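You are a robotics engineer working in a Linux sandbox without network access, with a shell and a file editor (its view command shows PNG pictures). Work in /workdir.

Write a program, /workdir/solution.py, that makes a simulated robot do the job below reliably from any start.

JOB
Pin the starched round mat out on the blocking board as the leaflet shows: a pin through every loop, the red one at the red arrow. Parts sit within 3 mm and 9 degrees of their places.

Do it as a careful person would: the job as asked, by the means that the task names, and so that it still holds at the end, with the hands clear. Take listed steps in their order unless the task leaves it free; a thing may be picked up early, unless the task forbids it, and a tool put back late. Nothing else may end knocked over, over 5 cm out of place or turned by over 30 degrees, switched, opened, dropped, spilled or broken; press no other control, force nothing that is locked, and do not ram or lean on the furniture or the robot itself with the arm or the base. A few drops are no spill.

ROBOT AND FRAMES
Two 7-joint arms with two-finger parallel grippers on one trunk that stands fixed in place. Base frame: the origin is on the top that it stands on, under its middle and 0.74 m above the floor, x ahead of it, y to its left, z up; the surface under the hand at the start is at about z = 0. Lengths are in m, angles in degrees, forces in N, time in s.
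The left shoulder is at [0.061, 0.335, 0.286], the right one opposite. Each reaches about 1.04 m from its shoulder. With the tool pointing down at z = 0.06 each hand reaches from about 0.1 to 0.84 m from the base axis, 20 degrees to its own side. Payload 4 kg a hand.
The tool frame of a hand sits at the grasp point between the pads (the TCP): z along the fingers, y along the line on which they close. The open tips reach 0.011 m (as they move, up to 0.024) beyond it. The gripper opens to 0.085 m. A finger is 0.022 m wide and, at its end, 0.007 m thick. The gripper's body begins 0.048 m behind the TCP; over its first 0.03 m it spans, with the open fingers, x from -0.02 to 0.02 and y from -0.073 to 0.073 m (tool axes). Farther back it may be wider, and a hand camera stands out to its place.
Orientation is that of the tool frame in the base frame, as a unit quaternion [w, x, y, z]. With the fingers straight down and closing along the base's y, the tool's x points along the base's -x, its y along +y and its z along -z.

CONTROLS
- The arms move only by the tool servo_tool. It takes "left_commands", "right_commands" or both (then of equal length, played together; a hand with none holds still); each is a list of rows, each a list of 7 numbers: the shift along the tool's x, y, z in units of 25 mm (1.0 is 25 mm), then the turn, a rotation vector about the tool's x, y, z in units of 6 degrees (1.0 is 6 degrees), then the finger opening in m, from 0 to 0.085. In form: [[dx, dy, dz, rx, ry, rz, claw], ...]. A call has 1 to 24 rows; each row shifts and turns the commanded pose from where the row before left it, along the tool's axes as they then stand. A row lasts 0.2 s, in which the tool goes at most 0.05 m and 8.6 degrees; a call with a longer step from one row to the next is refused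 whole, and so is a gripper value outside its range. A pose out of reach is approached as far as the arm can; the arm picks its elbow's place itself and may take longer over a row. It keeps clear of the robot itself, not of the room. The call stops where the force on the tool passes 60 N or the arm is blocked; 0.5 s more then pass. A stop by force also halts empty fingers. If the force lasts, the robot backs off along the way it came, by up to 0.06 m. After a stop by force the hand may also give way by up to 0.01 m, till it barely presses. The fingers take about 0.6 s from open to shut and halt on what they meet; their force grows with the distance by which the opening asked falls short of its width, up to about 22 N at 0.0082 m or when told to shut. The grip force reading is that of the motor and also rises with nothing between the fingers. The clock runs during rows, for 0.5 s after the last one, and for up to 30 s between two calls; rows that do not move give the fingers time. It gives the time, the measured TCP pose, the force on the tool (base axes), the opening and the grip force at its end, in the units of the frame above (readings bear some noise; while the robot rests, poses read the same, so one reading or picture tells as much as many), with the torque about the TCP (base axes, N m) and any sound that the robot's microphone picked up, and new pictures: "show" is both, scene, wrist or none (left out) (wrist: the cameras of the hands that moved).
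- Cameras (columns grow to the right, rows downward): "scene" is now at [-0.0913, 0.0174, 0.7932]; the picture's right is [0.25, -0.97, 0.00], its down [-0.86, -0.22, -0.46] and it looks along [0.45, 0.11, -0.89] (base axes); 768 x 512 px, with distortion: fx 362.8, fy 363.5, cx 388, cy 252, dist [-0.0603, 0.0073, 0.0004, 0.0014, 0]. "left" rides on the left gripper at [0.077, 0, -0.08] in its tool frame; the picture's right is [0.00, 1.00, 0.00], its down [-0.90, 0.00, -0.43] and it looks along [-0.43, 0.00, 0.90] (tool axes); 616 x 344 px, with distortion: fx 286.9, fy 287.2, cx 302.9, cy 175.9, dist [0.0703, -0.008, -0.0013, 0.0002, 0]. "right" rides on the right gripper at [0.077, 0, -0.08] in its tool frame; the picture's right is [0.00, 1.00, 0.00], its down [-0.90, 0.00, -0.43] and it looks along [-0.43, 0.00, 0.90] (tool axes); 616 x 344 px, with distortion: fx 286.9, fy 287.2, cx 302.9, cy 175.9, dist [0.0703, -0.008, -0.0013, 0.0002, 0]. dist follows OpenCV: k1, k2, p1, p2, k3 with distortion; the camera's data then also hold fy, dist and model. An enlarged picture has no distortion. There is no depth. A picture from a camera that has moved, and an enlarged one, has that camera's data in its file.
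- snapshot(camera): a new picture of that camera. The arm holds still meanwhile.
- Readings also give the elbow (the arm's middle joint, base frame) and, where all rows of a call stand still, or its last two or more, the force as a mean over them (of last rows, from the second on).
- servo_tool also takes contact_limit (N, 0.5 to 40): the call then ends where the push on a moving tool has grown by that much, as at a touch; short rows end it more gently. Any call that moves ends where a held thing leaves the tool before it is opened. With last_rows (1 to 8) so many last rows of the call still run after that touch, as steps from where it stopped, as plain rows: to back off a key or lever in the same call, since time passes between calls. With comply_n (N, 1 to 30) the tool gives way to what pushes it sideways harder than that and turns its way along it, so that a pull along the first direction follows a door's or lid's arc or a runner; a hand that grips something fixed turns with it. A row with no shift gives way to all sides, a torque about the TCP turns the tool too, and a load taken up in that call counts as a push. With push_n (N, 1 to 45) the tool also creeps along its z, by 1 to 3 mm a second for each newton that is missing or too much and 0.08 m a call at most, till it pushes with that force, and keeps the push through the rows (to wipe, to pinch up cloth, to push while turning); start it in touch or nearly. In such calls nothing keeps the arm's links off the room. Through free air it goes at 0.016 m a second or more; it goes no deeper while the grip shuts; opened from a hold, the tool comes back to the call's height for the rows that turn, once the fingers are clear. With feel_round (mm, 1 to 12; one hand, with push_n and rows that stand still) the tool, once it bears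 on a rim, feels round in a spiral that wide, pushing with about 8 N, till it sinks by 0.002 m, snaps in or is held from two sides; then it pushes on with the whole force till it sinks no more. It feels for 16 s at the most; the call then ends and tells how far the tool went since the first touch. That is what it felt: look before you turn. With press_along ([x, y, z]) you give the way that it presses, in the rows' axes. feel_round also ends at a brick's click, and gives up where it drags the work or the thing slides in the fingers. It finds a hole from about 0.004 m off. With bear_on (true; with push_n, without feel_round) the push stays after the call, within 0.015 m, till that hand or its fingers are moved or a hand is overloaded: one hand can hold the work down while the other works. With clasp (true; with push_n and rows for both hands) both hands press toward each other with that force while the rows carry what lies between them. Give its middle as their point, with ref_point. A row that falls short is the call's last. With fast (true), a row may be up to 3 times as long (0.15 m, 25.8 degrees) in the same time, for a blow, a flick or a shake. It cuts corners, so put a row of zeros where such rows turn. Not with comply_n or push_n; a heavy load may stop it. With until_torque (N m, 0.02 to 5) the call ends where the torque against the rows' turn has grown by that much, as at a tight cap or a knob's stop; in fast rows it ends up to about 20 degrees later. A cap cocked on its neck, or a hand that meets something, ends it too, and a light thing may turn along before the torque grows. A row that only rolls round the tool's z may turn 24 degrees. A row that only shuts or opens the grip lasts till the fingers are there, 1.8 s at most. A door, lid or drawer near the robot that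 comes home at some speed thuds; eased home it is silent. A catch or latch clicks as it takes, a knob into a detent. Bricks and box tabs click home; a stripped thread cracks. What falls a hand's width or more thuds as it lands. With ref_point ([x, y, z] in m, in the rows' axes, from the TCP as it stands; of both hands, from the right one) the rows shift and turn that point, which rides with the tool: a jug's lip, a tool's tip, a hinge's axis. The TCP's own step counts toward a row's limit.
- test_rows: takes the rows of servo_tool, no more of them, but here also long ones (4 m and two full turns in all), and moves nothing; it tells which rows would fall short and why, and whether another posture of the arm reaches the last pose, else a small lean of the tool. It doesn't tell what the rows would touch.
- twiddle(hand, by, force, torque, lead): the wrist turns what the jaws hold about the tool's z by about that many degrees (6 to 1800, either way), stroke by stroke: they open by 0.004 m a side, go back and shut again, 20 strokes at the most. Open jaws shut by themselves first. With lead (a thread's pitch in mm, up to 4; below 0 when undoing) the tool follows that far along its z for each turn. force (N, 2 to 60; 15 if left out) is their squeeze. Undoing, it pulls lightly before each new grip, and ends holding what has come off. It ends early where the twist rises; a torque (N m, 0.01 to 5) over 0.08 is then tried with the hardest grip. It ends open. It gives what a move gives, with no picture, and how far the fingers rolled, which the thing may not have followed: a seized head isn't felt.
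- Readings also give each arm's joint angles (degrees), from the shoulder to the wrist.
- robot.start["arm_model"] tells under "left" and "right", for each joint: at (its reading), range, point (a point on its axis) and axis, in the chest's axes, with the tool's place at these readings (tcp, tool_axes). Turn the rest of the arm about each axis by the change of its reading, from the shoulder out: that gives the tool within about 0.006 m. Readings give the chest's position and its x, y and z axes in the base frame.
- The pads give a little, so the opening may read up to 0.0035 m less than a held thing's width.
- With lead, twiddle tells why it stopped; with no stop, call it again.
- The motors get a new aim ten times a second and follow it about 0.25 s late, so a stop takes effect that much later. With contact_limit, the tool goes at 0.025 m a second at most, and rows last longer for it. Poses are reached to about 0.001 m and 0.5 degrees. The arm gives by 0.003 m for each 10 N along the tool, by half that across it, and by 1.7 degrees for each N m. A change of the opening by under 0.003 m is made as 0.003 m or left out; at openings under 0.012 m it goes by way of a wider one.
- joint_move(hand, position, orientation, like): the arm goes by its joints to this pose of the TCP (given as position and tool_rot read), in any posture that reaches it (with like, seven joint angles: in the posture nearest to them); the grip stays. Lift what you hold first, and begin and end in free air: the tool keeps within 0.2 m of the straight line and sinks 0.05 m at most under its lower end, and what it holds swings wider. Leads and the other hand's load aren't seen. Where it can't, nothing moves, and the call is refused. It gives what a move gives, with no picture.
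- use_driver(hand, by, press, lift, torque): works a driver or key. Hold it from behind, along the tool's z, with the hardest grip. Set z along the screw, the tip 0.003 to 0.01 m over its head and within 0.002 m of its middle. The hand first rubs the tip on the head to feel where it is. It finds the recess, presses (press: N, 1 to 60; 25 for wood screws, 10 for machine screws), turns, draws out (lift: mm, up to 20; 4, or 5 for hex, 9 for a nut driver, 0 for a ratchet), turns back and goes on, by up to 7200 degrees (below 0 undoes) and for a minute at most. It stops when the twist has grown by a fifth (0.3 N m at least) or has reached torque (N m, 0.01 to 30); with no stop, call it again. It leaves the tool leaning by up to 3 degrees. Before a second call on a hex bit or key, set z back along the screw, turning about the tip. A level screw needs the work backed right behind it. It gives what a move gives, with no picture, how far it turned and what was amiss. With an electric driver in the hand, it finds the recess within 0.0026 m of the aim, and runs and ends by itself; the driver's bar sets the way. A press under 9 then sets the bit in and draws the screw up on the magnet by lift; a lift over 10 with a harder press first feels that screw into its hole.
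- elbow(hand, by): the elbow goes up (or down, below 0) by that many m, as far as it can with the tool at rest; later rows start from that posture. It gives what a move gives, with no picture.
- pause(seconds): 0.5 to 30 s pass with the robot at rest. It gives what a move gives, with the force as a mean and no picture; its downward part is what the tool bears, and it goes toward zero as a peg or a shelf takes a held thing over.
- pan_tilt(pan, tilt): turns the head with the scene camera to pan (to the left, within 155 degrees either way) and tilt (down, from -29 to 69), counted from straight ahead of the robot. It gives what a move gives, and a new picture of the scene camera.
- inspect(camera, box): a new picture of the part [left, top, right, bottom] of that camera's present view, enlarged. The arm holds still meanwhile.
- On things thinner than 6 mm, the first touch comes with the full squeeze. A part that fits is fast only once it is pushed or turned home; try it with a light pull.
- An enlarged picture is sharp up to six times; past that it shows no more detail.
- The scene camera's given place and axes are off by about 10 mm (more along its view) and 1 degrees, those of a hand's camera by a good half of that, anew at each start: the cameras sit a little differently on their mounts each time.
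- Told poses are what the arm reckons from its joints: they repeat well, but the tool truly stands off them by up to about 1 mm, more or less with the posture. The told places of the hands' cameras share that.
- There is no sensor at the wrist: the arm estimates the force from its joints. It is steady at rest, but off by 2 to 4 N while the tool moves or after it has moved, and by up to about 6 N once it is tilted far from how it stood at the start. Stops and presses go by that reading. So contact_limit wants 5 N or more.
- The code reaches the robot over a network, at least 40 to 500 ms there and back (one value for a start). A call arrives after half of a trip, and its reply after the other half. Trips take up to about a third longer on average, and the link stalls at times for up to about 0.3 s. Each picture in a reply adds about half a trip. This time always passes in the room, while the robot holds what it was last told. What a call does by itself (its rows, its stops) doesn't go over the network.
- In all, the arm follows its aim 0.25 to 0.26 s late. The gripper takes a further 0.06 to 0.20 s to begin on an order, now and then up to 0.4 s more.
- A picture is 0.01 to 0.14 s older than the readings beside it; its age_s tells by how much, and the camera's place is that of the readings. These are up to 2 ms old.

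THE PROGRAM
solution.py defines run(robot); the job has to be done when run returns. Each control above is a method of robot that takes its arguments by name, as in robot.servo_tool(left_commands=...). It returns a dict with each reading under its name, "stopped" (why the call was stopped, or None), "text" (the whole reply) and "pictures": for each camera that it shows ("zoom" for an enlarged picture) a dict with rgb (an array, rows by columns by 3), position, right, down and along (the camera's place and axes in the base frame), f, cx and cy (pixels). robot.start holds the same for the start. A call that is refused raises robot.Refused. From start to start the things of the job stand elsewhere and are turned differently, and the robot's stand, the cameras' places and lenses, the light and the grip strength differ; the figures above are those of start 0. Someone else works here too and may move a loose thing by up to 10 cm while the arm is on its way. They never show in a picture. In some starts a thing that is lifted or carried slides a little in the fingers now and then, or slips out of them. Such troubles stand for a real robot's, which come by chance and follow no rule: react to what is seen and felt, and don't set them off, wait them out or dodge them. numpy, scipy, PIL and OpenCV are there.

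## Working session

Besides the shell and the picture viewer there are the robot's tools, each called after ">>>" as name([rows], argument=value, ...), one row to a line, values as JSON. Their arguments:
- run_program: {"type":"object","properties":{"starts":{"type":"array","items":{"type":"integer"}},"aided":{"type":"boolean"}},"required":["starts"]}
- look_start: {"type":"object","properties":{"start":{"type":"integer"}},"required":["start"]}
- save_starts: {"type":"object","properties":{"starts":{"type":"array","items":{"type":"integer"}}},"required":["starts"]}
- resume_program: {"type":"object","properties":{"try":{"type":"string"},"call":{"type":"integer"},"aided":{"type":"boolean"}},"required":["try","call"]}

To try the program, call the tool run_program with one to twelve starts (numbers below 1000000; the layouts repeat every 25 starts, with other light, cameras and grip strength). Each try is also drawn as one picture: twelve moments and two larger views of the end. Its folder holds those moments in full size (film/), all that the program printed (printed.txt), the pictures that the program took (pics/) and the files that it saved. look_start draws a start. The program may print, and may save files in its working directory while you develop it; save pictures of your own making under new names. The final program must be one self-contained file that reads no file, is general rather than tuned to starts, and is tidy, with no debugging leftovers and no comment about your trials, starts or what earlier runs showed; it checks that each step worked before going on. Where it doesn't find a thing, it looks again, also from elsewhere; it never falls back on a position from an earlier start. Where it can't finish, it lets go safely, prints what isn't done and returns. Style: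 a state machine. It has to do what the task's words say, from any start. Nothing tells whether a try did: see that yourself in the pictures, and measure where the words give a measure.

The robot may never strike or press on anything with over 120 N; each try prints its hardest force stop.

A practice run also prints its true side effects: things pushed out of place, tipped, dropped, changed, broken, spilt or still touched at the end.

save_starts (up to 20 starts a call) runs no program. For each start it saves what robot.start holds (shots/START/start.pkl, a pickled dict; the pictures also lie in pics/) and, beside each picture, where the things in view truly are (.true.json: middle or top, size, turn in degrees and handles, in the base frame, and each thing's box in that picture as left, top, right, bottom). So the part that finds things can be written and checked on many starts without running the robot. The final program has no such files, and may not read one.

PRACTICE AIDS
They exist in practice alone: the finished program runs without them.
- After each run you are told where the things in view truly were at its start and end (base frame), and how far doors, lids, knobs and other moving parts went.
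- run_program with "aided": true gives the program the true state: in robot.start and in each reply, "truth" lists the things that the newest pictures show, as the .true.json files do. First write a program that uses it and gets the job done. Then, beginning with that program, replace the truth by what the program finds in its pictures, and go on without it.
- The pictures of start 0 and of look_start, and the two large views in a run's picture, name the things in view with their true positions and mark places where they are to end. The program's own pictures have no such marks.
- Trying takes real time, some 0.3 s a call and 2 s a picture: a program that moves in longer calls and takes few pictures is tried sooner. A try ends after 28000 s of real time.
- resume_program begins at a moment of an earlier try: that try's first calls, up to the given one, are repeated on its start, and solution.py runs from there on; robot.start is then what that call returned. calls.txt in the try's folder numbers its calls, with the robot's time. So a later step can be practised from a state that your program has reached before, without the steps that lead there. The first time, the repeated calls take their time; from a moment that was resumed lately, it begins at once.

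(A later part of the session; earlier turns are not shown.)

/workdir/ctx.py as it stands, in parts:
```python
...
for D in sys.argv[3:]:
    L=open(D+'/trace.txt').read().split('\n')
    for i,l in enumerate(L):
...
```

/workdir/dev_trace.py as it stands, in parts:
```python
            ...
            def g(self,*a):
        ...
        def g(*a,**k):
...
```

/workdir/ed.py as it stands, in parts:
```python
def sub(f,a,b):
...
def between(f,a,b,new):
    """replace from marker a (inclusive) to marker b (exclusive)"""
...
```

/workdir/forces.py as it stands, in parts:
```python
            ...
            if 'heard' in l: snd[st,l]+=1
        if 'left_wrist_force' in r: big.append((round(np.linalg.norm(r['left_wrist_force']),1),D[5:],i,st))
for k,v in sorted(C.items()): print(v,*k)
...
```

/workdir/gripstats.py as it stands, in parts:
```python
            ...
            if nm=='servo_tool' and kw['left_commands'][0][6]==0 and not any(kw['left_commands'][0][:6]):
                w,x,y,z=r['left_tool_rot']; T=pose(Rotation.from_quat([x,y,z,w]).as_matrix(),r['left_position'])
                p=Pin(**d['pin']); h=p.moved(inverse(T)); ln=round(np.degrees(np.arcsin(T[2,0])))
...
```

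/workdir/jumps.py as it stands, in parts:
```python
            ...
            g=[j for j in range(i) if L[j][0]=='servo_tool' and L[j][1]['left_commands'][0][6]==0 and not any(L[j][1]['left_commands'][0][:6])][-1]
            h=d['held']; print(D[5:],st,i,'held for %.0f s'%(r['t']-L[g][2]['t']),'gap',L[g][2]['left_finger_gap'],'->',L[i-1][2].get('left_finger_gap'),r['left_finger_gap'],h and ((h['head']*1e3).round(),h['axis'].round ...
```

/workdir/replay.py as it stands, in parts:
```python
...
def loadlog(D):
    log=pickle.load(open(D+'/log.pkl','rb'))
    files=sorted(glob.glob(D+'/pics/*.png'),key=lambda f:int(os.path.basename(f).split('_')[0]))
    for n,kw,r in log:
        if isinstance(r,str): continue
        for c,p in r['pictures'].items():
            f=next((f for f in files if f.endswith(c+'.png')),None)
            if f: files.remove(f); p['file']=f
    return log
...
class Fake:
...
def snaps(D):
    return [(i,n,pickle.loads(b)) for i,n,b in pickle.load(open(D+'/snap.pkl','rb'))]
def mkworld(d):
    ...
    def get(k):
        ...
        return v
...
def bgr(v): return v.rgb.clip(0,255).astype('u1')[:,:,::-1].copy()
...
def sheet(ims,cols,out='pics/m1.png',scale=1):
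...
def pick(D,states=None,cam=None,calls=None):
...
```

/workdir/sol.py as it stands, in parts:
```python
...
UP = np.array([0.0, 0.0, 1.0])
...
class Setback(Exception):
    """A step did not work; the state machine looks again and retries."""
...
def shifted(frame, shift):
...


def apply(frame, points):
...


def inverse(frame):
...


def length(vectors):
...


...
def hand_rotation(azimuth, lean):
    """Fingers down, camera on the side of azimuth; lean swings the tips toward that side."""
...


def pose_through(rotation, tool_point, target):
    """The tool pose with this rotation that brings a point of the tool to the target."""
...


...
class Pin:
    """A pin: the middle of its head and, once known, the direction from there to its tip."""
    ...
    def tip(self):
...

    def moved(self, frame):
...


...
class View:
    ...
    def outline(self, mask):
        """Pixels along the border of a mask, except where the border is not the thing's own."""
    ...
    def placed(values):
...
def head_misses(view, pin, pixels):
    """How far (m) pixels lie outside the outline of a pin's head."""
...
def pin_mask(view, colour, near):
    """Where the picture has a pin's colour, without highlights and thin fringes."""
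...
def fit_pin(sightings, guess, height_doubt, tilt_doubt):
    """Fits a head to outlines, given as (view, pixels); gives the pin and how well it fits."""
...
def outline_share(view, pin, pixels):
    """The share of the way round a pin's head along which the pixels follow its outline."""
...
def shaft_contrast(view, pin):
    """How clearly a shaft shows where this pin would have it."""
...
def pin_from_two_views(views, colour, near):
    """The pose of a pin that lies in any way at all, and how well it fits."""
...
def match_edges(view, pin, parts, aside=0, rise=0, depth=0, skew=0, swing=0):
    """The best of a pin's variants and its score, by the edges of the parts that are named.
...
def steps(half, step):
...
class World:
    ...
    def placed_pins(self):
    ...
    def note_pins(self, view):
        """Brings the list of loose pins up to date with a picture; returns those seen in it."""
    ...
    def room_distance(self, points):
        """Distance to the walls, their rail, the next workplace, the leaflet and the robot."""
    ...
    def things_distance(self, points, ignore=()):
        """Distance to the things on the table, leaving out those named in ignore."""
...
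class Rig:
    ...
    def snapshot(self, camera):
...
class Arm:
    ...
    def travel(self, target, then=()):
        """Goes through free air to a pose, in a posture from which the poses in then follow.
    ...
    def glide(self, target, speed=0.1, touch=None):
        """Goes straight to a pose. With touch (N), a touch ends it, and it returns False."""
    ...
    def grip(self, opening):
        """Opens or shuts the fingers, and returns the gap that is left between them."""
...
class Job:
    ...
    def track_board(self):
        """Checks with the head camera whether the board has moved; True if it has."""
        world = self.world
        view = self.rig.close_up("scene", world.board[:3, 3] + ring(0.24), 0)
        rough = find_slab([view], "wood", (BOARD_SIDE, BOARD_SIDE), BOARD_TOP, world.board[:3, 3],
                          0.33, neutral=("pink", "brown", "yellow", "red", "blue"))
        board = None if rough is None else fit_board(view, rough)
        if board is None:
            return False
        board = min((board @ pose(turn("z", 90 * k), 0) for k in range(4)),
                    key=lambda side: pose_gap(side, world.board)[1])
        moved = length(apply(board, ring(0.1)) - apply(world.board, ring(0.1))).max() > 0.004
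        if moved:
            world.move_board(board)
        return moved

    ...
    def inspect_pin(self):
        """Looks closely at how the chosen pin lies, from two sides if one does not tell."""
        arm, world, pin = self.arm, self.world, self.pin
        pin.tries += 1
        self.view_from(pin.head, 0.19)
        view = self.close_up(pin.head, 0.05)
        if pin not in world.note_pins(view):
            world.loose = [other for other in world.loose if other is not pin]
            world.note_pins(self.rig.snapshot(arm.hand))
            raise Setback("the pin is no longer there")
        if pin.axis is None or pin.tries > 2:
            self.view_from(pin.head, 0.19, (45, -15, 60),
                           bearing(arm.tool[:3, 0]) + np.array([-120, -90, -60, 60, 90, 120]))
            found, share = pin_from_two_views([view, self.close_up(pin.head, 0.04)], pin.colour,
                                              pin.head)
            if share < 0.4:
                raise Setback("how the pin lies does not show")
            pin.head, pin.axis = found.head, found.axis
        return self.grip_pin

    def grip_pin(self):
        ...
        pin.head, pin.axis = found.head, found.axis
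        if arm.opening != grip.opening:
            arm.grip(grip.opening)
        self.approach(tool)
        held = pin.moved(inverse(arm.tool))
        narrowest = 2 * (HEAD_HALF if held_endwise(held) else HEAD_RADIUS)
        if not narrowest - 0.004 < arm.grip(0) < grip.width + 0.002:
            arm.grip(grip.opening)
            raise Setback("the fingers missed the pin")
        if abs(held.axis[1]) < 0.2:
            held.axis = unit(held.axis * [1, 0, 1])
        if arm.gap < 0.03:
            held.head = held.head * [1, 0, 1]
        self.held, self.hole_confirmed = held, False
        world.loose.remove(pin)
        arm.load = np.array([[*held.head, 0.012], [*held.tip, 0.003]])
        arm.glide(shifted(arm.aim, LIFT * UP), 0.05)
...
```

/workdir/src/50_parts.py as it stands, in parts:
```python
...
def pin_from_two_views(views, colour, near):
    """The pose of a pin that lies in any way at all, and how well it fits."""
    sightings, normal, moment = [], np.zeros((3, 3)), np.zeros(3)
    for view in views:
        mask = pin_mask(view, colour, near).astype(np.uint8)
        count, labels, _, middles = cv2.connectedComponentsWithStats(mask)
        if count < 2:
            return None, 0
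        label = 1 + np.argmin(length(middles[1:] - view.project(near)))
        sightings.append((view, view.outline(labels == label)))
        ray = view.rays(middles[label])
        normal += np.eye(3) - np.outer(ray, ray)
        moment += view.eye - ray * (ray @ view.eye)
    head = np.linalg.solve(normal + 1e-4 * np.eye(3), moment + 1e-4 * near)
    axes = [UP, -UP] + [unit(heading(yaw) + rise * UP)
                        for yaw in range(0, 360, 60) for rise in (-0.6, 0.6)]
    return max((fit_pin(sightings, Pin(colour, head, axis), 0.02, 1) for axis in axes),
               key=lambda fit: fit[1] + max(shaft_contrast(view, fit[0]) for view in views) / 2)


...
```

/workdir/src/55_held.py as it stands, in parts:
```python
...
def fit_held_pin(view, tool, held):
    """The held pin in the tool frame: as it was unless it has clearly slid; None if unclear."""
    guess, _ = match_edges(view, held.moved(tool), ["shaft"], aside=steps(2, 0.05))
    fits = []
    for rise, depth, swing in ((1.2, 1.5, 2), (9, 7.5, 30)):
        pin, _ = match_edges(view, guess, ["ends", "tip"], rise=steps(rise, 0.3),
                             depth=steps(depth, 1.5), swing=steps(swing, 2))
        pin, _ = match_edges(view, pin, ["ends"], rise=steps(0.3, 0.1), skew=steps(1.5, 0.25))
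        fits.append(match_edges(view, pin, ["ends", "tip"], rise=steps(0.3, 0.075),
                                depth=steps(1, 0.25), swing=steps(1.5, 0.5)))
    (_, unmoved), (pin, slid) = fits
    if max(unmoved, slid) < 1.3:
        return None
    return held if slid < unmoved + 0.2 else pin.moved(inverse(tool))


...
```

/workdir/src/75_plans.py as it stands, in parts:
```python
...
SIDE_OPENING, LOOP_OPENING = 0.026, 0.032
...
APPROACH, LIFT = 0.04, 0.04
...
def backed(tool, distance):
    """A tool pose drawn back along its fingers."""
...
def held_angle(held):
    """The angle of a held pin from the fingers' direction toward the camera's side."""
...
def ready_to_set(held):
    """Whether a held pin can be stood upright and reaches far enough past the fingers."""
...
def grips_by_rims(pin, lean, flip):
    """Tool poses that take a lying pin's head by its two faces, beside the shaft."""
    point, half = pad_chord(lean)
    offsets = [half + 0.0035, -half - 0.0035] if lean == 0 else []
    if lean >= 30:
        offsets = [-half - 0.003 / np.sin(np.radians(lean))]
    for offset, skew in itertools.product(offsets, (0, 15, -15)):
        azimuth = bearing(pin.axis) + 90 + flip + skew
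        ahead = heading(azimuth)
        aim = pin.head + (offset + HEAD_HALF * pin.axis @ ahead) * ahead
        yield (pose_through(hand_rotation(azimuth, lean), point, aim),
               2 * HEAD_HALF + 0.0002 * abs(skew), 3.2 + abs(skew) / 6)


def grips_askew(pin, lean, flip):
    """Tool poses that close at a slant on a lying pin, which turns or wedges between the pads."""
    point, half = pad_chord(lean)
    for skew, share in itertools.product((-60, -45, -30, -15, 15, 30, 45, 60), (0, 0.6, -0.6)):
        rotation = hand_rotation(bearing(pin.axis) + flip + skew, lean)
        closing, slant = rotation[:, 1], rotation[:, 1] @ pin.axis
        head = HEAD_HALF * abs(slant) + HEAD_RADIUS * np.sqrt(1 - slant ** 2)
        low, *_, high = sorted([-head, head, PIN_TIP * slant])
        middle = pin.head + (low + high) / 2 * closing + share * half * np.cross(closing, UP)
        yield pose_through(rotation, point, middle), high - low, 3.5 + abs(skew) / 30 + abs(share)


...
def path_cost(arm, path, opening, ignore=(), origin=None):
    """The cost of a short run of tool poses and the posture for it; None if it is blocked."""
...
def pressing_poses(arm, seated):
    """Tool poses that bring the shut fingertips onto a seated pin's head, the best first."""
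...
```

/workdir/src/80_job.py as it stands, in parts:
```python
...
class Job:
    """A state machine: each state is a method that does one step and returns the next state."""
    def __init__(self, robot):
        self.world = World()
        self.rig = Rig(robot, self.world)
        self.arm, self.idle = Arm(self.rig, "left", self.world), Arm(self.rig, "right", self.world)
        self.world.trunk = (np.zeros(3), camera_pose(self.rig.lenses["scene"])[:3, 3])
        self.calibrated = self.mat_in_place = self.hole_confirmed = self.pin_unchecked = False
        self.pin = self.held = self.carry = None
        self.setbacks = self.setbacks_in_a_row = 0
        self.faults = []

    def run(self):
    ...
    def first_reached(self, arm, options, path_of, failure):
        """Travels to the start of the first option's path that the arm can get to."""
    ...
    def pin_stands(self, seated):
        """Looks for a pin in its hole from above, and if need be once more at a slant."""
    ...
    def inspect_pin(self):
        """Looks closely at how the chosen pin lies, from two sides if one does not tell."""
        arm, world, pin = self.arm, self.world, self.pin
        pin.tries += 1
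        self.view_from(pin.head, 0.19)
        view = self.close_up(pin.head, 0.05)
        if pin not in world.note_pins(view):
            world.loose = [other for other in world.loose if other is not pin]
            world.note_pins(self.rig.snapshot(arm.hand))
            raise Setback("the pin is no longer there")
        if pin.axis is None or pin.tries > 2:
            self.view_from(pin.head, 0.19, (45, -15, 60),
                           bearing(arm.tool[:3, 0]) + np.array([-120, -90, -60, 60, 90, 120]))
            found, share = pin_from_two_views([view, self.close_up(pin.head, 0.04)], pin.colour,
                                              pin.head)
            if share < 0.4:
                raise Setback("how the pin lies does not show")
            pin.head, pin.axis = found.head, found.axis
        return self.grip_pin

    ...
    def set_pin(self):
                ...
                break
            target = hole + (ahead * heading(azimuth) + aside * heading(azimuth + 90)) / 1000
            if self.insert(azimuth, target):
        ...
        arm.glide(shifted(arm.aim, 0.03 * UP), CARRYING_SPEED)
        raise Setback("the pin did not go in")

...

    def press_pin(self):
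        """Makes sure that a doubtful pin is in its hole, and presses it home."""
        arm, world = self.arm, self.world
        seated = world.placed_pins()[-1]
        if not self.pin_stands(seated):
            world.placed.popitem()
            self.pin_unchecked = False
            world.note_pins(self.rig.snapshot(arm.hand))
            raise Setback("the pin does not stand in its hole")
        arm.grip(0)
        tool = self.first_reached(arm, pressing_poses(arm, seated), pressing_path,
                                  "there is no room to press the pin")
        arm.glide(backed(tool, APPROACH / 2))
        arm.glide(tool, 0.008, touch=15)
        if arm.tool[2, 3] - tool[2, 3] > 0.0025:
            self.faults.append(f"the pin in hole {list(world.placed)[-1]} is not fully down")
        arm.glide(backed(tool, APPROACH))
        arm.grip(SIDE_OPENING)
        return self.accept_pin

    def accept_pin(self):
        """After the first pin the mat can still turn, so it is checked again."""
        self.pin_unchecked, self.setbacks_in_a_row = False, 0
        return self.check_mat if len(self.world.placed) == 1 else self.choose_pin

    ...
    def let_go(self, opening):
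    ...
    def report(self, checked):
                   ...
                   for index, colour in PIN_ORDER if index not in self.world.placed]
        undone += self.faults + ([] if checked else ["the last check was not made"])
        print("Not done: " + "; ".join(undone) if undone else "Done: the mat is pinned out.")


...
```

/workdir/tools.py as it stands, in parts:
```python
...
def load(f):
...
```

View /tmp/a.png

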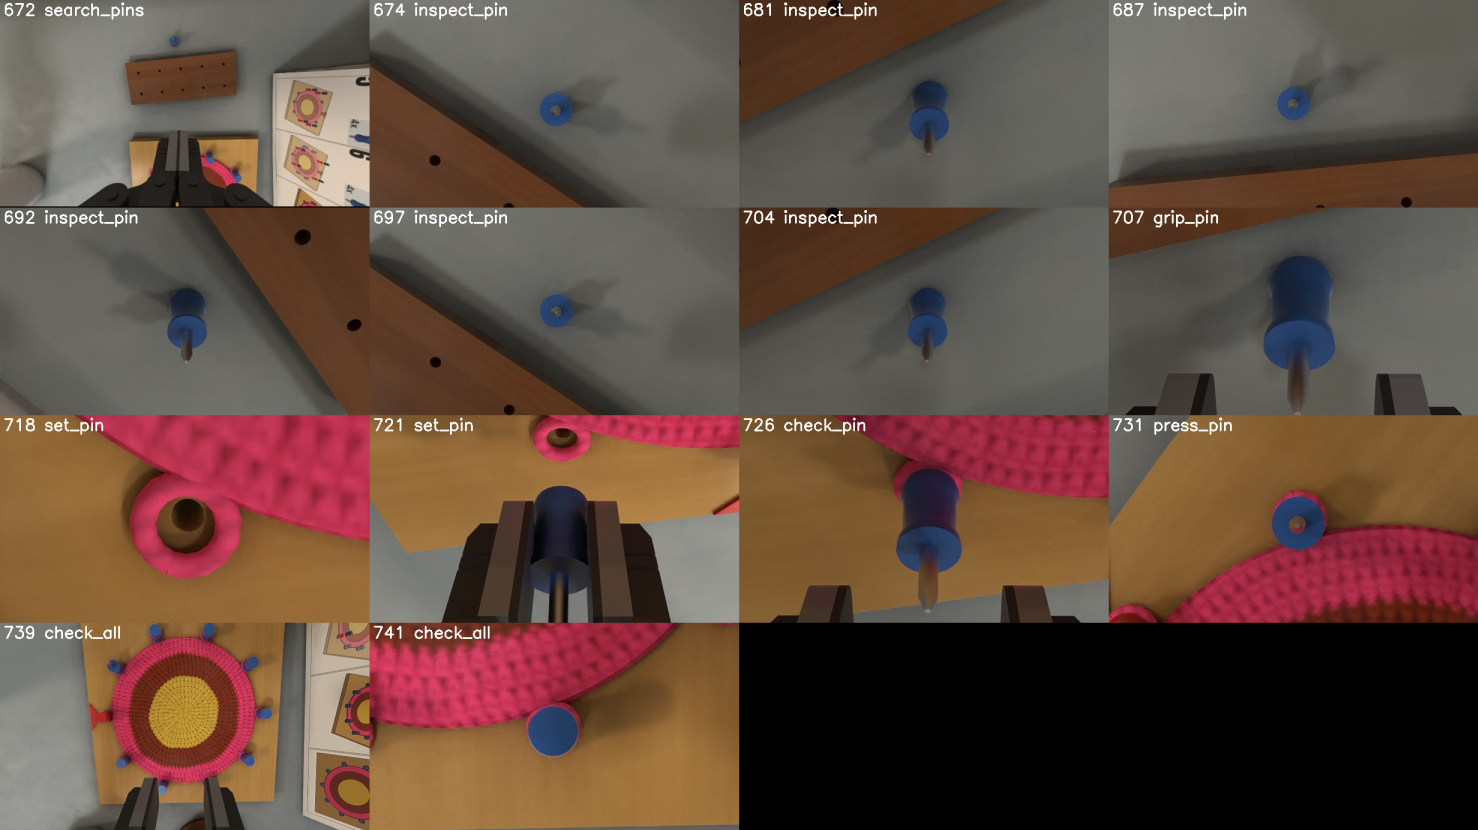

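```bash
cd /workdir && export OMP_NUM_THREADS=1 OPENBLAS_NUM_THREADS=1 && python - <<'EOF'
from replay import *
from sol import *
D='runs/016_start108'
V={v.call:v for v in pick(D,cam='left',calls=range(673,722))}
for a,b in ((674,681),(687,692),(697,704)):
    near=np.array([.499,.266,.007]); views=[V[a],V[b]]
    print(pin_from_two_views(views,'blue',near))
    sight=[(v,v.outline(pin_mask(v,'blue',near))) for v in views]
    for ax in (UP,-UP):
        p,s=fit_pin(sight,Pin('blue',np.array([.499,.266,.0105]),ax),.02,1)
        print('  ',p.head.round(4),p.axis.round(2),[outline_share(v,p,x) for v,x in sight],[round(float(shaft_contrast(v,p)),2) for v in views],[np.round(np.percentile(head_misses(v,p,x),[10,50,90])*1e3,2) for v,x in sight])
D='runs/016_start107'
L=loadlog(D); S=snaps(D); last=None
for i,(n,kw,r) in enumerate(L):
    if isinstance(r,str) or not r['pictures']: continue
    for t in r.get('truth') or []:
        if 'blocking pin' in t['name'] and t['centre'][0]>0.5 and (t['centre'],t['yaw'])!=last: last=(t['centre'],t['yaw']); print(i,[s[1] for s in S if s[0]<max(i,1)][-1],last)
w=mkworld(S[-3][2]); print(w.walls,w.leaflet[:3,3],S[-3][2]['pin']); print([s[2]['pin'] for s in S if s[0]==510])
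EOF
```

```text
(Pin(colour='blue', head=array([0.49849167, 0.26605674, 0.01131902]), axis=array([ 0.04709533, -0.0165878 ,  0.99875266]), tries=0), 0.45)
   [0.4985 0.2661 0.0113] [ 0.05 -0.02  1.  ] [0.4666666666666667, 0.45] [0.4, 0.22] [array([-0.35,  0.31,  0.77]), array([-1.89, -0.19,  0.78])]
   [0.4987 0.2657 0.0118] [-0.01  0.06 -1.  ] [0.5833333333333334, 0.4] [0.17, 0.13] [array([-0.39,  0.1 ,  0.71]), array([-1.84, -0.15,  1.48])]
(Pin(colour='blue', head=array([0.49819862, 0.26505932, 0.0119806 ]), axis=array([ 0.03264247, -0.00467193,  0.99945617]), tries=0), 0.5)
   [0.4982 0.2656 0.0106] [ 0.02 -0.07  1.  ] [0.7, 0.5] [0.4, 0.4] [array([-0.01,  0.18,  0.66]), array([-2.04,  0.01,  0.83])]
   [0.4982 0.2654 0.0124] [-0.03  0.08 -1.  ] [0.75, 0.5] [0.4, 0.04] [array([-0.04,  0.16,  0.66]), array([-2.15,  0.03,  0.82])]
(Pin(colour='blue', head=array([0.49862447, 0.26623829, 0.01026274]), axis=array([ 0.04106335, -0.02273153,  0.99889793]), tries=0), 0.5333333333333333)
   [0.4986 0.2662 0.0103] [ 0.04 -0.02  1.  ] [0.5666666666666667, 0.5333333333333333] [0.4, 0.21] [array([-0.19,  0.35,  0.79]), array([-1.89, -0.12,  0.79])]
   [0.4988 0.2659 0.011 ] [ 0.    0.06 -1.  ] [0.6666666666666666, 0.48333333333333334] [0.33, 0.12] [array([-0.18,  0.15,  0.76]), array([-1.79, -0.12,  1.5 ])]
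338 lay_pin ([0.509, 0.108, 0.007], -50.0)
358 lay_pin ([0.514, 0.108, 0.007], -65.0)
484 lay_pin ([0.609, 0.681, 0.007], 174.0)
[(array([1., 0., 0.]), np.float64(0.6950000000000017)), (array([6.123234e-17, 1.000000e+00, 0.000000e+00]), np.float64(0.7870000000000023))] [0.485      0.43657006 0.        ] {'colour': 'blue', 'head': array([0.60975498, 0.6897233 , 0.00665073]), 'axis': array([-0.0608153 , -0.9951587 , -0.07720535]), 'tries': 15}
[{'colour': 'blue', 'head': array([0.39265562, 0.71311035, 0.00700337]), 'axis': array([-1.82675402e-01, -9.83173217e-01,  3.49708621e-04]), 'tries': 0}]
```

```bash
cd /workdir && export OMP_NUM_THREADS=1 OPENBLAS_NUM_THREADS=1 && cat > shafts.py <<'EOF'
from replay import *
from sol import *
R=[]
for D in sorted(glob.glob('runs/01[1256]_start*')):
    S=snaps(D); last=None
    for v in pick(D,states=['set_pin'],cam='left'):
        s=[s for s in S if s[0]<v.call][-1][0]; first=s!=last; last=s
        if first: continue
        h=Pin(**v.snap['held']).moved(v.tool)
        R.append((match_edges(v,h,['shaft'],aside=steps(2,.05))[1],match_edges(v,Pin(h.colour,h.head,-h.axis),['shaft'],aside=steps(2,.05))[1],D[5:],v.call))
R.sort(); print(len(R)); [print(np.round(r[:2],2),r[2:]) for r in R[:8]]; print(np.percentile([r[0] for r in R],[5,50]))
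EOF
python shafts.py
cat > someone.py <<'EOF'
"""Pins that changed place between two sightings without being the held one."""
from replay import *
from sol import *
for D in sorted(glob.glob('runs/0*_start*')):
    if not os.path.exists(D+'/snap.pkl') or not os.path.exists(D+'/trace.txt'): continue
    T=open(D+'/trace.txt').read().split('\n')
    try: S=snaps(D); L=pickle.load(open(D+'/log.pkl','rb'))
    except Exception: continue
    for a,b,c in zip(T,T[1:],T[2:]):
        if 'SETBACK' in b and any(k in b for k in('no longer','has moved','missed the pin')) and a.startswith('[') and c.startswith('['):
            i,j=int(a[1:a.index(']')]),int(c[1:c.index(']')]); d=[s for s in S if s[0]==i][-1][2]; h=d['pin']['head']
            seen=lambda rng:[(k,np.array(t['centre']),t['yaw']) for k in rng if not isinstance(L[k][2],str) and L[k][2]['pictures'] for t in L[k][2].get('truth') or [] if 'blocking pin' in t['name']]
            before=seen(range(i+1)); after=seen(range(i+1,len(L)))
            if not before: continue
            old=min(before[::-1],key=lambda e:round(length(e[1]-h),2)); new=[e for e in after if e[1][2]!=0.026 and e[1][2]<0.03 and min(length(e[1]-o[1]) for o in before)>0.004]
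            new=min(new[:1]+[e for e in new if length(e[1]-old[1])<.11][:1],key=lambda e:length(e[1]-old[1])>.11) if new else None
            W=d['world']['walls']
            if new: print(D[5:],b[11:30],old[1],old[2],'->',new[1],new[2],'dist',round(length(new[1]-old[1])*1e3),'wall',round((W[1][1]-new[1]@W[1][0])*1e3),'call',i,new[0])
EOF
python someone.py
```

```text
269
[0.04 2.99] ('016_start108', 721)
[0.94 0.48] ('011_start7', 187)
[0.96 0.16] ('011_start7', 162)
[0.99 0.15] ('012_start23', 91)
[1.03 0.31] ('016_start107', 156)
[1.05 0.88] ('015_start109', 237)
[1.07 0.91] ('011_start20', 417)
[1.1  1.14] ('016_start100', 470)
[1.23515277 1.67258132]
011_start11 the pin has moved [0.474 0.645 0.007] -90.0 -> [0.54  0.613 0.007] -102.0 dist 73 wall 122 call 425 433
011_start6 the fingers missed  [0.302 0.318 0.007] 82.0 -> [0.294 0.317 0.007] 91.0 dist 8 wall 222 call 149 160
011_start6 the pin is no longe [0.334 0.396 0.024] 90.0 -> [0.288 0.315 0.007] -91.0 dist 95 wall 224 call 261 462
011_start6 the fingers missed  [0.302 0.318 0.007] 82.0 -> [0.288 0.315 0.007] -91.0 dist 14 wall 224 call 451 462
011_start6 the fingers missed  [0.294 0.317 0.007] 91.0 -> [0.281 0.317 0.007] -99.0 dist 13 wall 222 call 467 483
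011_start6 the fingers missed  [0.288 0.315 0.007] -91.0 -> [0.273 0.321 0.007] 90.0 dist 16 wall 218 call 488 503
011_start6 the fingers missed  [0.281 0.317 0.007] -99.0 -> [0.268 0.329 0.007] 81.0 dist 18 wall 210 call 508 524
011_start7 the pin is no longe [0.391 0.705 0.007] 170.0 -> [0.476 0.716 0.007] 110.0 dist 86 wall 73 call 448 474
012_start10 the pin is no longe [0.415 0.356 0.024] 90.0 -> [0.521 0.34  0.007] -10.0 dist 109 wall 199 call 71 217
012_start10 the pin is no longe [0.465 0.465 0.007] 116.0 -> [0.542 0.432 0.007] -9.0 dist 84 wall 107 call 449 483
012_start14 the fingers missed  [0.307 0.294 0.007] 102.0 -> [0.364 0.294 0.007] -126.0 dist 57 wall 246 call 84 99
012_start14 the pin is no longe [0.307 0.294 0.007] 102.0 -> [0.364 0.294 0.007] -126.0 dist 57 wall 246 call 96 99
012_start2 the pin has moved [ 0.175 -0.035  0.007] 130.0 -> [ 0.223 -0.072  0.007] -36.0 dist 61 wall 613 call 105 112
012_start2 the pin is no longe [ 0.175 -0.035  0.007] 130.0 -> [ 0.207 -0.038  0.007] -49.0 dist 32 wall 579 call 113 137
012_start23 the pin has moved [0.385 0.44  0.007] -142.0 -> [0.443 0.462 0.007] -129.0 dist 62 wall 77 call 308 310
012_start23 the pin is no longe [0.385 0.44  0.007] -142.0 -> [0.398 0.31  0.007] 150.0 dist 131 wall 230 call 434 463
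012_start5 the fingers missed  [0.271 0.529 0.007] 101.0 -> [0.327 0.512 0.007] -125.0 dist 59 wall 78 call 324 339
015_start103 the pin has moved [0.54  0.414 0.007] -52.0 -> [0.615 0.421 0.007] 126.0 dist 75 wall 118 call 398 403
015_start104 the pin is no longe [0.264 0.362 0.022] -157.0 -> [ 0.386 -0.071  0.007] -50.0 dist 450 wall 610 call 257 370
016_start103 the fingers missed  [ 0.399 -0.071  0.007] 150.0 -> [ 0.398 -0.054  0.007] 141.0 dist 17 wall 593 call 373 399
016_start108 the fingers missed  [0.373 0.203 0.007] -98.0 -> [0.368 0.217 0.007] -107.0 dist 15 wall 222 call 59 78
016_start108 the pin is no longe [0.373 0.203 0.007] -98.0 -> [0.368 0.217 0.007] -107.0 dist 15 wall 222 call 76 78
```

```bash
cd /workdir && export OMP_NUM_THREADS=1 OPENBLAS_NUM_THREADS=1 && python - <<'EOF'
from replay import *
from sol import *
D='runs/016_start107'
L=loadlog(D); S=snaps(D)
for i,(n,kw,r) in enumerate(L):
    if isinstance(r,str) or not 440<i<490: continue
    st=[s for s in S if s[0]<i][-1]
    if r['pictures']: print(i,st[1],[(t['centre'],t['yaw']) for t in r['truth'] if 'blocking pin' in t['name'] and t['centre'][1]>0.66])
    elif st[1]=='grip_pin' and i>460: print(i,st[1],n,r['left_position'],r['left_finger_gap'],r['left_wrist_force'],r['stopped'])
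V=[v for v in pick(D,cam='left',calls=range(455,485))]
ims=[]
for v in V:
    im=bgr(v); cv2.putText(im,f'{v.call} {v.state}',(5,25),0,.9,(255,255,255),2); ims.append(im)
sheet(ims[-3:],3,'/tmp/a.png',0.6)
EOF
```

```text
451 set_pin [([0.361, 0.711, 0.007], 118.0), ([0.391, 0.705, 0.007], 169.0)]
454 set_pin [([0.361, 0.711, 0.007], 118.0), ([0.391, 0.705, 0.007], 169.0)]
459 check_pin [([0.361, 0.711, 0.007], 118.0), ([0.391, 0.705, 0.007], 169.0)]
465 inspect_pin [([0.361, 0.711, 0.007], 118.0), ([0.391, 0.705, 0.007], 169.0)]
466 grip_pin joint_move [0.4195, 0.6322, 0.126] 0.0265 [-1.3, 2.9, -0.1] None
467 grip_pin joint_move [0.4383, 0.5859, 0.1511] 0.0265 [-0.6, 0.4, -0.7] None
468 grip_pin joint_move [0.4145, 0.6514, 0.111] 0.0265 [-1.5, 1.7, 0.2] None
469 grip_pin joint_move [0.3761, 0.7088, 0.0658] 0.0265 [-0.5, 0.4, 0.3] None
470 grip_pin [([0.361, 0.711, 0.007], 118.0), ([0.391, 0.705, 0.007], 169.0)]
471 grip_pin servo_tool [0.3761, 0.7087, 0.0657] 0.0445 [-0.4, 0.2, 0.3] None
472 grip_pin servo_tool [0.3723, 0.7091, 0.0561] 0.0445 [0.2, 0.2, 1.1] None
473 grip_pin servo_tool [0.3659, 0.7115, 0.0312] 0.0445 [0.4, 0.0, 0.9] None
474 grip_pin servo_tool [0.3662, 0.7116, 0.0272] 0.0445 [0.2, 0.6, 0.9] None
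475 grip_pin servo_tool [0.3657, 0.7119, 0.0276] 0.0145 [-0.1, 0.7, 1.3] None
476 grip_pin servo_tool [0.3649, 0.711, 0.0681] 0.0145 [-0.9, 1.5, 0.0] None
484 lay_pin [([0.438, 0.731, 0.007], -37.0), ([0.609, 0.681, 0.007], 174.0)]
485 grip_pin servo_tool [0.4316, 0.7243, 0.0665] 0.0255 [0.2, 0.4, 0.3] None
486 grip_pin joint_move [0.432, 0.7233, 0.1365] 0.0255 [0.1, 1.6, 0.3] None
487 grip_pin joint_move [0.4968, 0.6351, 0.148] 0.0255 [0.8, 0.1, -0.1] None
488 grip_pin joint_move [0.5032, 0.6384, 0.1747] 0.0255 [1.6, 0.2, 0.1] None
489 grip_pin joint_move [0.4079, 0.6922, 0.1842] 0.0255 [0.7, -0.1, -0.4] None
```

View /tmp/a.png

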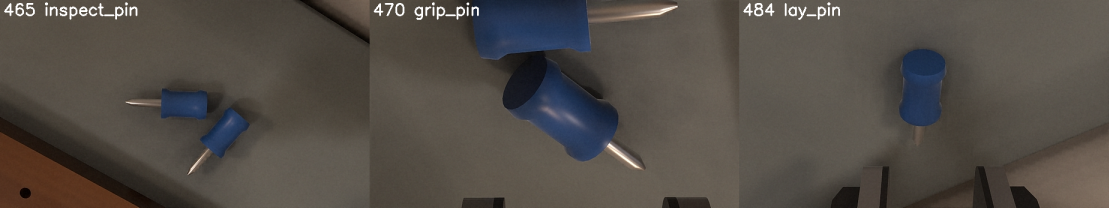

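```bash
cd /workdir && export OMP_NUM_THREADS=1 OPENBLAS_NUM_THREADS=1 && python - <<'EOF'
from ed import *
sub('75_plans.py','high - low, 3.5 + abs(skew) / 30','high - low, 6.5 + abs(skew) / 30')
sub('75_plans.py','3.2 + abs(skew) / 6)','3.2 + abs(skew) / 2.5)')
sub('50_parts.py','''    return max((fit_pin(sightings, Pin(colour, head, axis), 0.02, 1) for axis in axes),
               key=lambda fit: fit[1] + max(shaft_contrast(view, fit[0]) for view in views) / 2)
''','''    fits = [fit_pin(sightings, Pin(colour, head, axis), 0.02, 1) for axis in axes]
    return max(((pin, share) for pin, share in fits if pin.tip[2] > -0.004), default=(None, 0),
               key=lambda fit: fit[1] + sum(shaft_contrast(view, fit[0]) for view in views) / 2)
''')
sub('80_job.py','''            if share < 0.4:
                raise Setback("how the pin''','''            if share < 0.3:
                raise Setback("how the pin''')
sub('55_held.py','''    guess, _ = match_edges(view, held.moved(tool), ["shaft"], aside=steps(2, 0.05))
''','''    guess, shaft = match_edges(view, held.moved(tool), ["shaft"], aside=steps(2, 0.05))
    if shaft < 0.5:
        return None
''')
sub('80_job.py','''        raise Setback("the pin did not go in")''','''        raise Setback("the pin sits badly in the fingers or does not go in")''')
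between('80_job.py','''    def press_pin(self):''','''    def accept_pin(self):''','''    def press_pin(self):
        """Makes sure that a doubtful pin is in its hole, and presses it home."""
        arm, seated = self.arm, self.world.placed_pins()[-1]
        if not self.pin_stands(seated):
            return self.reject_pin
        arm.grip(0)
        tool = self.first_reached(arm, pressing_poses(arm, seated), pressing_path,
                                  "there is no room to press the pin")
        arm.glide(backed(tool, APPROACH / 2))
        arm.glide(tool, 0.008, touch=15)
        home = arm.tool[2, 3] - tool[2, 3] < 0.0025
        arm.glide(backed(tool, APPROACH))
        arm.grip(SIDE_OPENING)
        return self.accept_pin if home else self.reject_pin

    def reject_pin(self):
        """Counts the last pin as a loose one again, so that it is set anew."""
        self.world.placed.popitem()
        self.pin_unchecked = False
        self.world.note_pins(self.rig.snapshot(self.arm.hand))
        raise Setback("the pin does not sit in its hole")

''')
sub('80_job.py','''        self.faults = []
''','')
sub('80_job.py','''        undone += self.faults + ([] if checked else ["the last check was not made"])''','''        undone += [] if checked else ["the last check was not made"]''')
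EOF
./build.sh; python lint.py | grep -v trial
cat > dev_flip.py <<'EOF'


_usable0=usable_grips; _fit0=fit_held_pin; _set0=Job.set_pin; _F={'stage':0,'on':False,'at':-1}
def usable_grips(arm,pin,hole):
    if _F['stage']<3 and abs(pin.axis[2])<0.2 and len(arm.world.placed)>_F['at']+1:
        pin.axis=-pin.axis
        G=[g for g in _usable0(arm,pin,hole) if ready_to_set(pin.moved(inverse(g.tool)))]
        if G: _F['on']=True; _F['stage']+=1; _F['at']=len(arm.world.placed); print('FLIPPED, stage',_F['stage']); return G
        pin.axis=-pin.axis
    return _usable0(arm,pin,hole)
def fit_held_pin(view,tool,held):
    if _F['on']: _F['on']=False; return held
    return _fit0(view,tool,held)
def set_pin(self):
    if not(_F['on'] and _F['stage']>1): return _set0(self)
    _F['on']=False; arm,w,h=self.arm,self.world,self.held
    spots=w.bare_table[np.minimum(w.things_distance(w.bare_table),w.room_distance(w.bare_table))>0.05]
    spots=spots[np.argsort(length(spots-arm.tool[:3,3]))]
    if _F['stage']==3: spots=[apply(w.block,[x,0,0]) for x in (0.06,-0.06,0.02,-0.02)]
    for s,az in itertools.product(spots,range(0,360,20)):
        T=pose_through(hand_rotation(az,-held_angle(h)),h.head,s+0.0107*UP); P=[shifted(T,0.05*UP),T,backed(T,APPROACH)]
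        if path_cost(arm,P,0.03) and arm.travel(P[0],P[1:]):
            arm.glide(T,0.015,touch=5); self.let_go(SIDE_OPENING); print('stood on its head at',s); return self.search_pins
    return _set0(self)
Job.set_pin=set_pin
EOF
./build.sh dev_flip.py dev_rec.py dev_trace.py; python -c "import solution"
```

```text
never read: ['_', '__init__']
undefined: set()
look 1771 print(f"{state.__name__}: {setback}")
look 2318 print("Not done: " + "; ".join(undone) if undone else "Done: the mat is pinned out.")
```

>>> run_program(starts=[100,101,108], aided=true)

```text
start 100: the program ran to its end; ended at 735 s after 408 calls; force stops 0; side effects: none; picture: runs/017_start100/film.png
truly, at the start (base frame, m): blocking board middle [0.348, 0.105, 0.01], turned 169.0 degrees; starched round mat middle [0.265, -0.139, 0.048], turned -74.0 degrees; red blocking pin middle [0.339, 0.304, 0.007], turned 105.0 degrees; blue blocking pin middle [0.37, 0.449, 0.007], turned 5.0 degrees; blue blocking pin middle [0.424, 0.304, 0.007], turned 133.0 degrees; blue blocking pin middle [0.43, 0.488, 0.007], turned -14.0 degrees; blue blocking pin middle [0.415, 0.356, 0.024], turned 90.0 degrees; blue blocking pin middle [0.5, 0.473, 0.007], turned 98.0 degrees; blue blocking pin middle [0.475, 0.299, 0.007], turned -49.0 degrees; blue blocking pin middle [0.248, 0.491, 0.007], turned 13.0 degrees; blue blocking pin middle [0.255, 0.298, 0.007], turned 58.0 degrees; blue blocking pin middle [0.335, 0.396, 0.024], turned 90.0 degrees; pin block middle [0.375, 0.375, 0.01], turned -90.0 degrees; leaflet middle [0.629, 0.126, 0.133], turned -92.0 degrees
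truly, at the end (base frame, m): blocking board middle [0.348, 0.105, 0.01], turned 169.0 degrees; starched round mat middle [0.349, 0.107, 0.022], turned -82.0 degrees; red blocking pin middle [0.329, 0.003, 0.026], turned -50.0 degrees; blue blocking pin middle [0.393, 0.012, 0.026], turned -41.0 degrees; blue blocking pin middle [0.44, 0.058, 0.043], turned -52.0 degrees; blue blocking pin middle [0.304, 0.199, 0.026], turned -81.0 degrees; blue blocking pin middle [0.451, 0.119, 0.026], turned 35.0 degrees; blue blocking pin middle [0.273, 0.033, 0.026], turned -65.0 degrees; blue blocking pin middle [0.257, 0.156, 0.026], turned -131.0 degrees; blue blocking pin middle [0.424, 0.177, 0.026], turned 140.0 degrees; blue blocking pin middle [0.367, 0.208, 0.026], turned -170.0 degrees; blue blocking pin middle [0.245, 0.092, 0.026], turned 29.0 degrees; wooden peg middle [0.345, -0.47, 0.058], turned 90.0 degrees; wooden peg middle [0.395, -0.47, 0.058], turned 90.0 degrees; wooden peg middle [0.345, -0.52, 0.058], turned 90.0 degrees; pin block middle [0.375, 0.375, 0.01], turned -90.0 degrees
FLIPPED, stage 1
Done: the mat is pinned out.
real 672 cpu 41

start 101: the program ran to its end; ended at 1072 s after 564 calls; force stops 0; side effects: none; picture: runs/017_start101/film.png
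truly, at the start (base frame, m): blocking board middle [0.321, 0.173, 0.01], turned 96.0 degrees; starched round mat middle [0.391, -0.075, 0.048], turned -76.0 degrees; red blocking pin middle [0.355, 0.352, 0.007], turned -72.0 degrees; blue blocking pin middle [0.375, 0.446, 0.024], turned 90.0 degrees; blue blocking pin middle [0.375, 0.404, 0.024], turned 90.0 degrees; blue blocking pin middle [0.415, 0.446, 0.024], turned 90.0 degrees; blue blocking pin middle [0.457, 0.359, 0.007], turned 59.0 degrees; blue blocking pin middle [0.536, 0.478, 0.007], turned 99.0 degrees; blue blocking pin middle [0.516, 0.387, 0.007], turned 66.0 degrees; blue blocking pin middle [0.306, 0.496, 0.007], turned 85.0 degrees; blue blocking pin middle [0.251, 0.351, 0.007], turned 88.0 degrees; blue blocking pin middle [0.428, 0.499, 0.007], turned 67.0 degrees; pin block middle [0.375, 0.425, 0.01], turned -90.0 degrees; leaflet middle [0.639, 0.2, 0.133], turned -90.0 degrees
truly, at the end (base frame, m): blocking board middle [0.321, 0.173, 0.01], turned 96.0 degrees; starched round mat middle [0.321, 0.173, 0.022], turned -85.0 degrees; red blocking pin middle [0.218, 0.163, 0.026], turned -103.0 degrees; blue blocking pin middle [0.362, 0.077, 0.026], turned 29.0 degrees; blue blocking pin middle [0.343, 0.275, 0.026], turned 86.0 degrees; blue blocking pin middle [0.28, 0.269, 0.026], turned 98.0 degrees; blue blocking pin middle [0.298, 0.071, 0.026], turned -71.0 degrees; blue blocking pin middle [0.231, 0.225, 0.026], turned -111.0 degrees; blue blocking pin middle [0.243, 0.105, 0.043], turned 142.0 degrees; blue blocking pin middle [0.399, 0.242, 0.026], turned 35.0 degrees; blue blocking pin middle [0.424, 0.183, 0.026], turned 85.0 degrees; blue blocking pin middle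 [0.411, 0.12, 0.026], turned -133.0 degrees; wooden peg middle [0.345, -0.42, 0.058], turned 90.0 degrees; wooden peg middle [0.395, -0.42, 0.058], turned 90.0 degrees; wooden peg middle [0.345, -0.47, 0.058], turned 90.0 degrees; wooden peg middle [0.395, -0.47, 0.058], turned 90.0 degrees
set_pin: stopped in row 8 (left hand): the held thing left the tool; the commanded pose is now the measured one
FLIPPED, stage 1
FLIPPED, stage 2
stood on its head at [ 5.64006131e-01  4.95051385e-01 -3.46944695e-18]
Done: the mat is pinned out.
real 958 cpu 57

start 108: the program ran to its end; ended at 952 s after 523 calls; force stops 0; side effects: none; picture: runs/017_start108/film.png
truly, at the start (base frame, m): blocking board middle [0.278, 0.029, 0.01], turned 41.0 degrees; starched round mat middle [0.133, -0.14, 0.048], turned -127.0 degrees; red blocking pin middle [0.373, 0.203, 0.007], turned -98.0 degrees; blue blocking pin middle [0.513, 0.263, 0.007], turned -55.0 degrees; blue blocking pin middle [0.445, 0.197, 0.024], turned 45.0 degrees; blue blocking pin middle [0.511, 0.293, 0.007], turned 36.0 degrees; blue blocking pin middle [0.419, 0.141, 0.007], turned 87.0 degrees; blue blocking pin middle [0.586, 0.217, 0.007], turned -52.0 degrees; blue blocking pin middle [0.496, 0.066, 0.007], turned 13.0 degrees; blue blocking pin middle [0.367, 0.316, 0.007], turned -129.0 degrees; blue blocking pin middle [0.325, 0.295, 0.007], turned 21.0 degrees; blue blocking pin middle [0.446, 0.255, 0.024], turned 45.0 degrees; leaflet middle [0.494, -0.135, 0.133], turned -135.0 degrees; pin block middle [0.46, 0.212, 0.01], turned -135.0 degrees
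truly, at the end (base frame, m): blocking board middle [0.278, 0.029, 0.01], turned 41.0 degrees; starched round mat middle [0.278, 0.029, 0.022], turned -139.0 degrees; red blocking pin middle [0.209, 0.107, 0.026], turned -69.0 degrees; blue blocking pin middle [0.38, 0.007, 0.026], turned -84.0 degrees; blue blocking pin middle [0.374, 0.071, 0.026], turned 20.0 degrees; blue blocking pin middle [0.288, -0.074, 0.026], turned -55.0 degrees; blue blocking pin middle [0.346, -0.049, 0.026], turned -55.0 degrees; blue blocking pin middle [0.268, 0.132, 0.026], turned -100.0 degrees; blue blocking pin middle [0.183, -0.012, 0.043], turned 120.0 degrees; blue blocking pin middle [0.177, 0.052, 0.026], turned -115.0 degrees; blue blocking pin middle [0.225, -0.06, 0.026], turned -60.0 degrees; blue blocking pin middle [0.332, 0.118, 0.026], turned 35.0 degrees; leaflet middle [0.494, -0.135, 0.133], turned -135.0 degrees; pin block middle [0.459, 0.212, 0.01], turned -135.0 degrees; drying stand middle [0.133, -0.139, 0.023], turned 42.0 degrees
grip_pin: the pin has moved
inspect_pin: the pin is no longer there
FLIPPED, stage 1
FLIPPED, stage 2
stood on its head at [3.60814523e-01 3.42899085e-01 3.46944695e-18]
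Done: the mat is pinned out.
real 902 cpu 62
```

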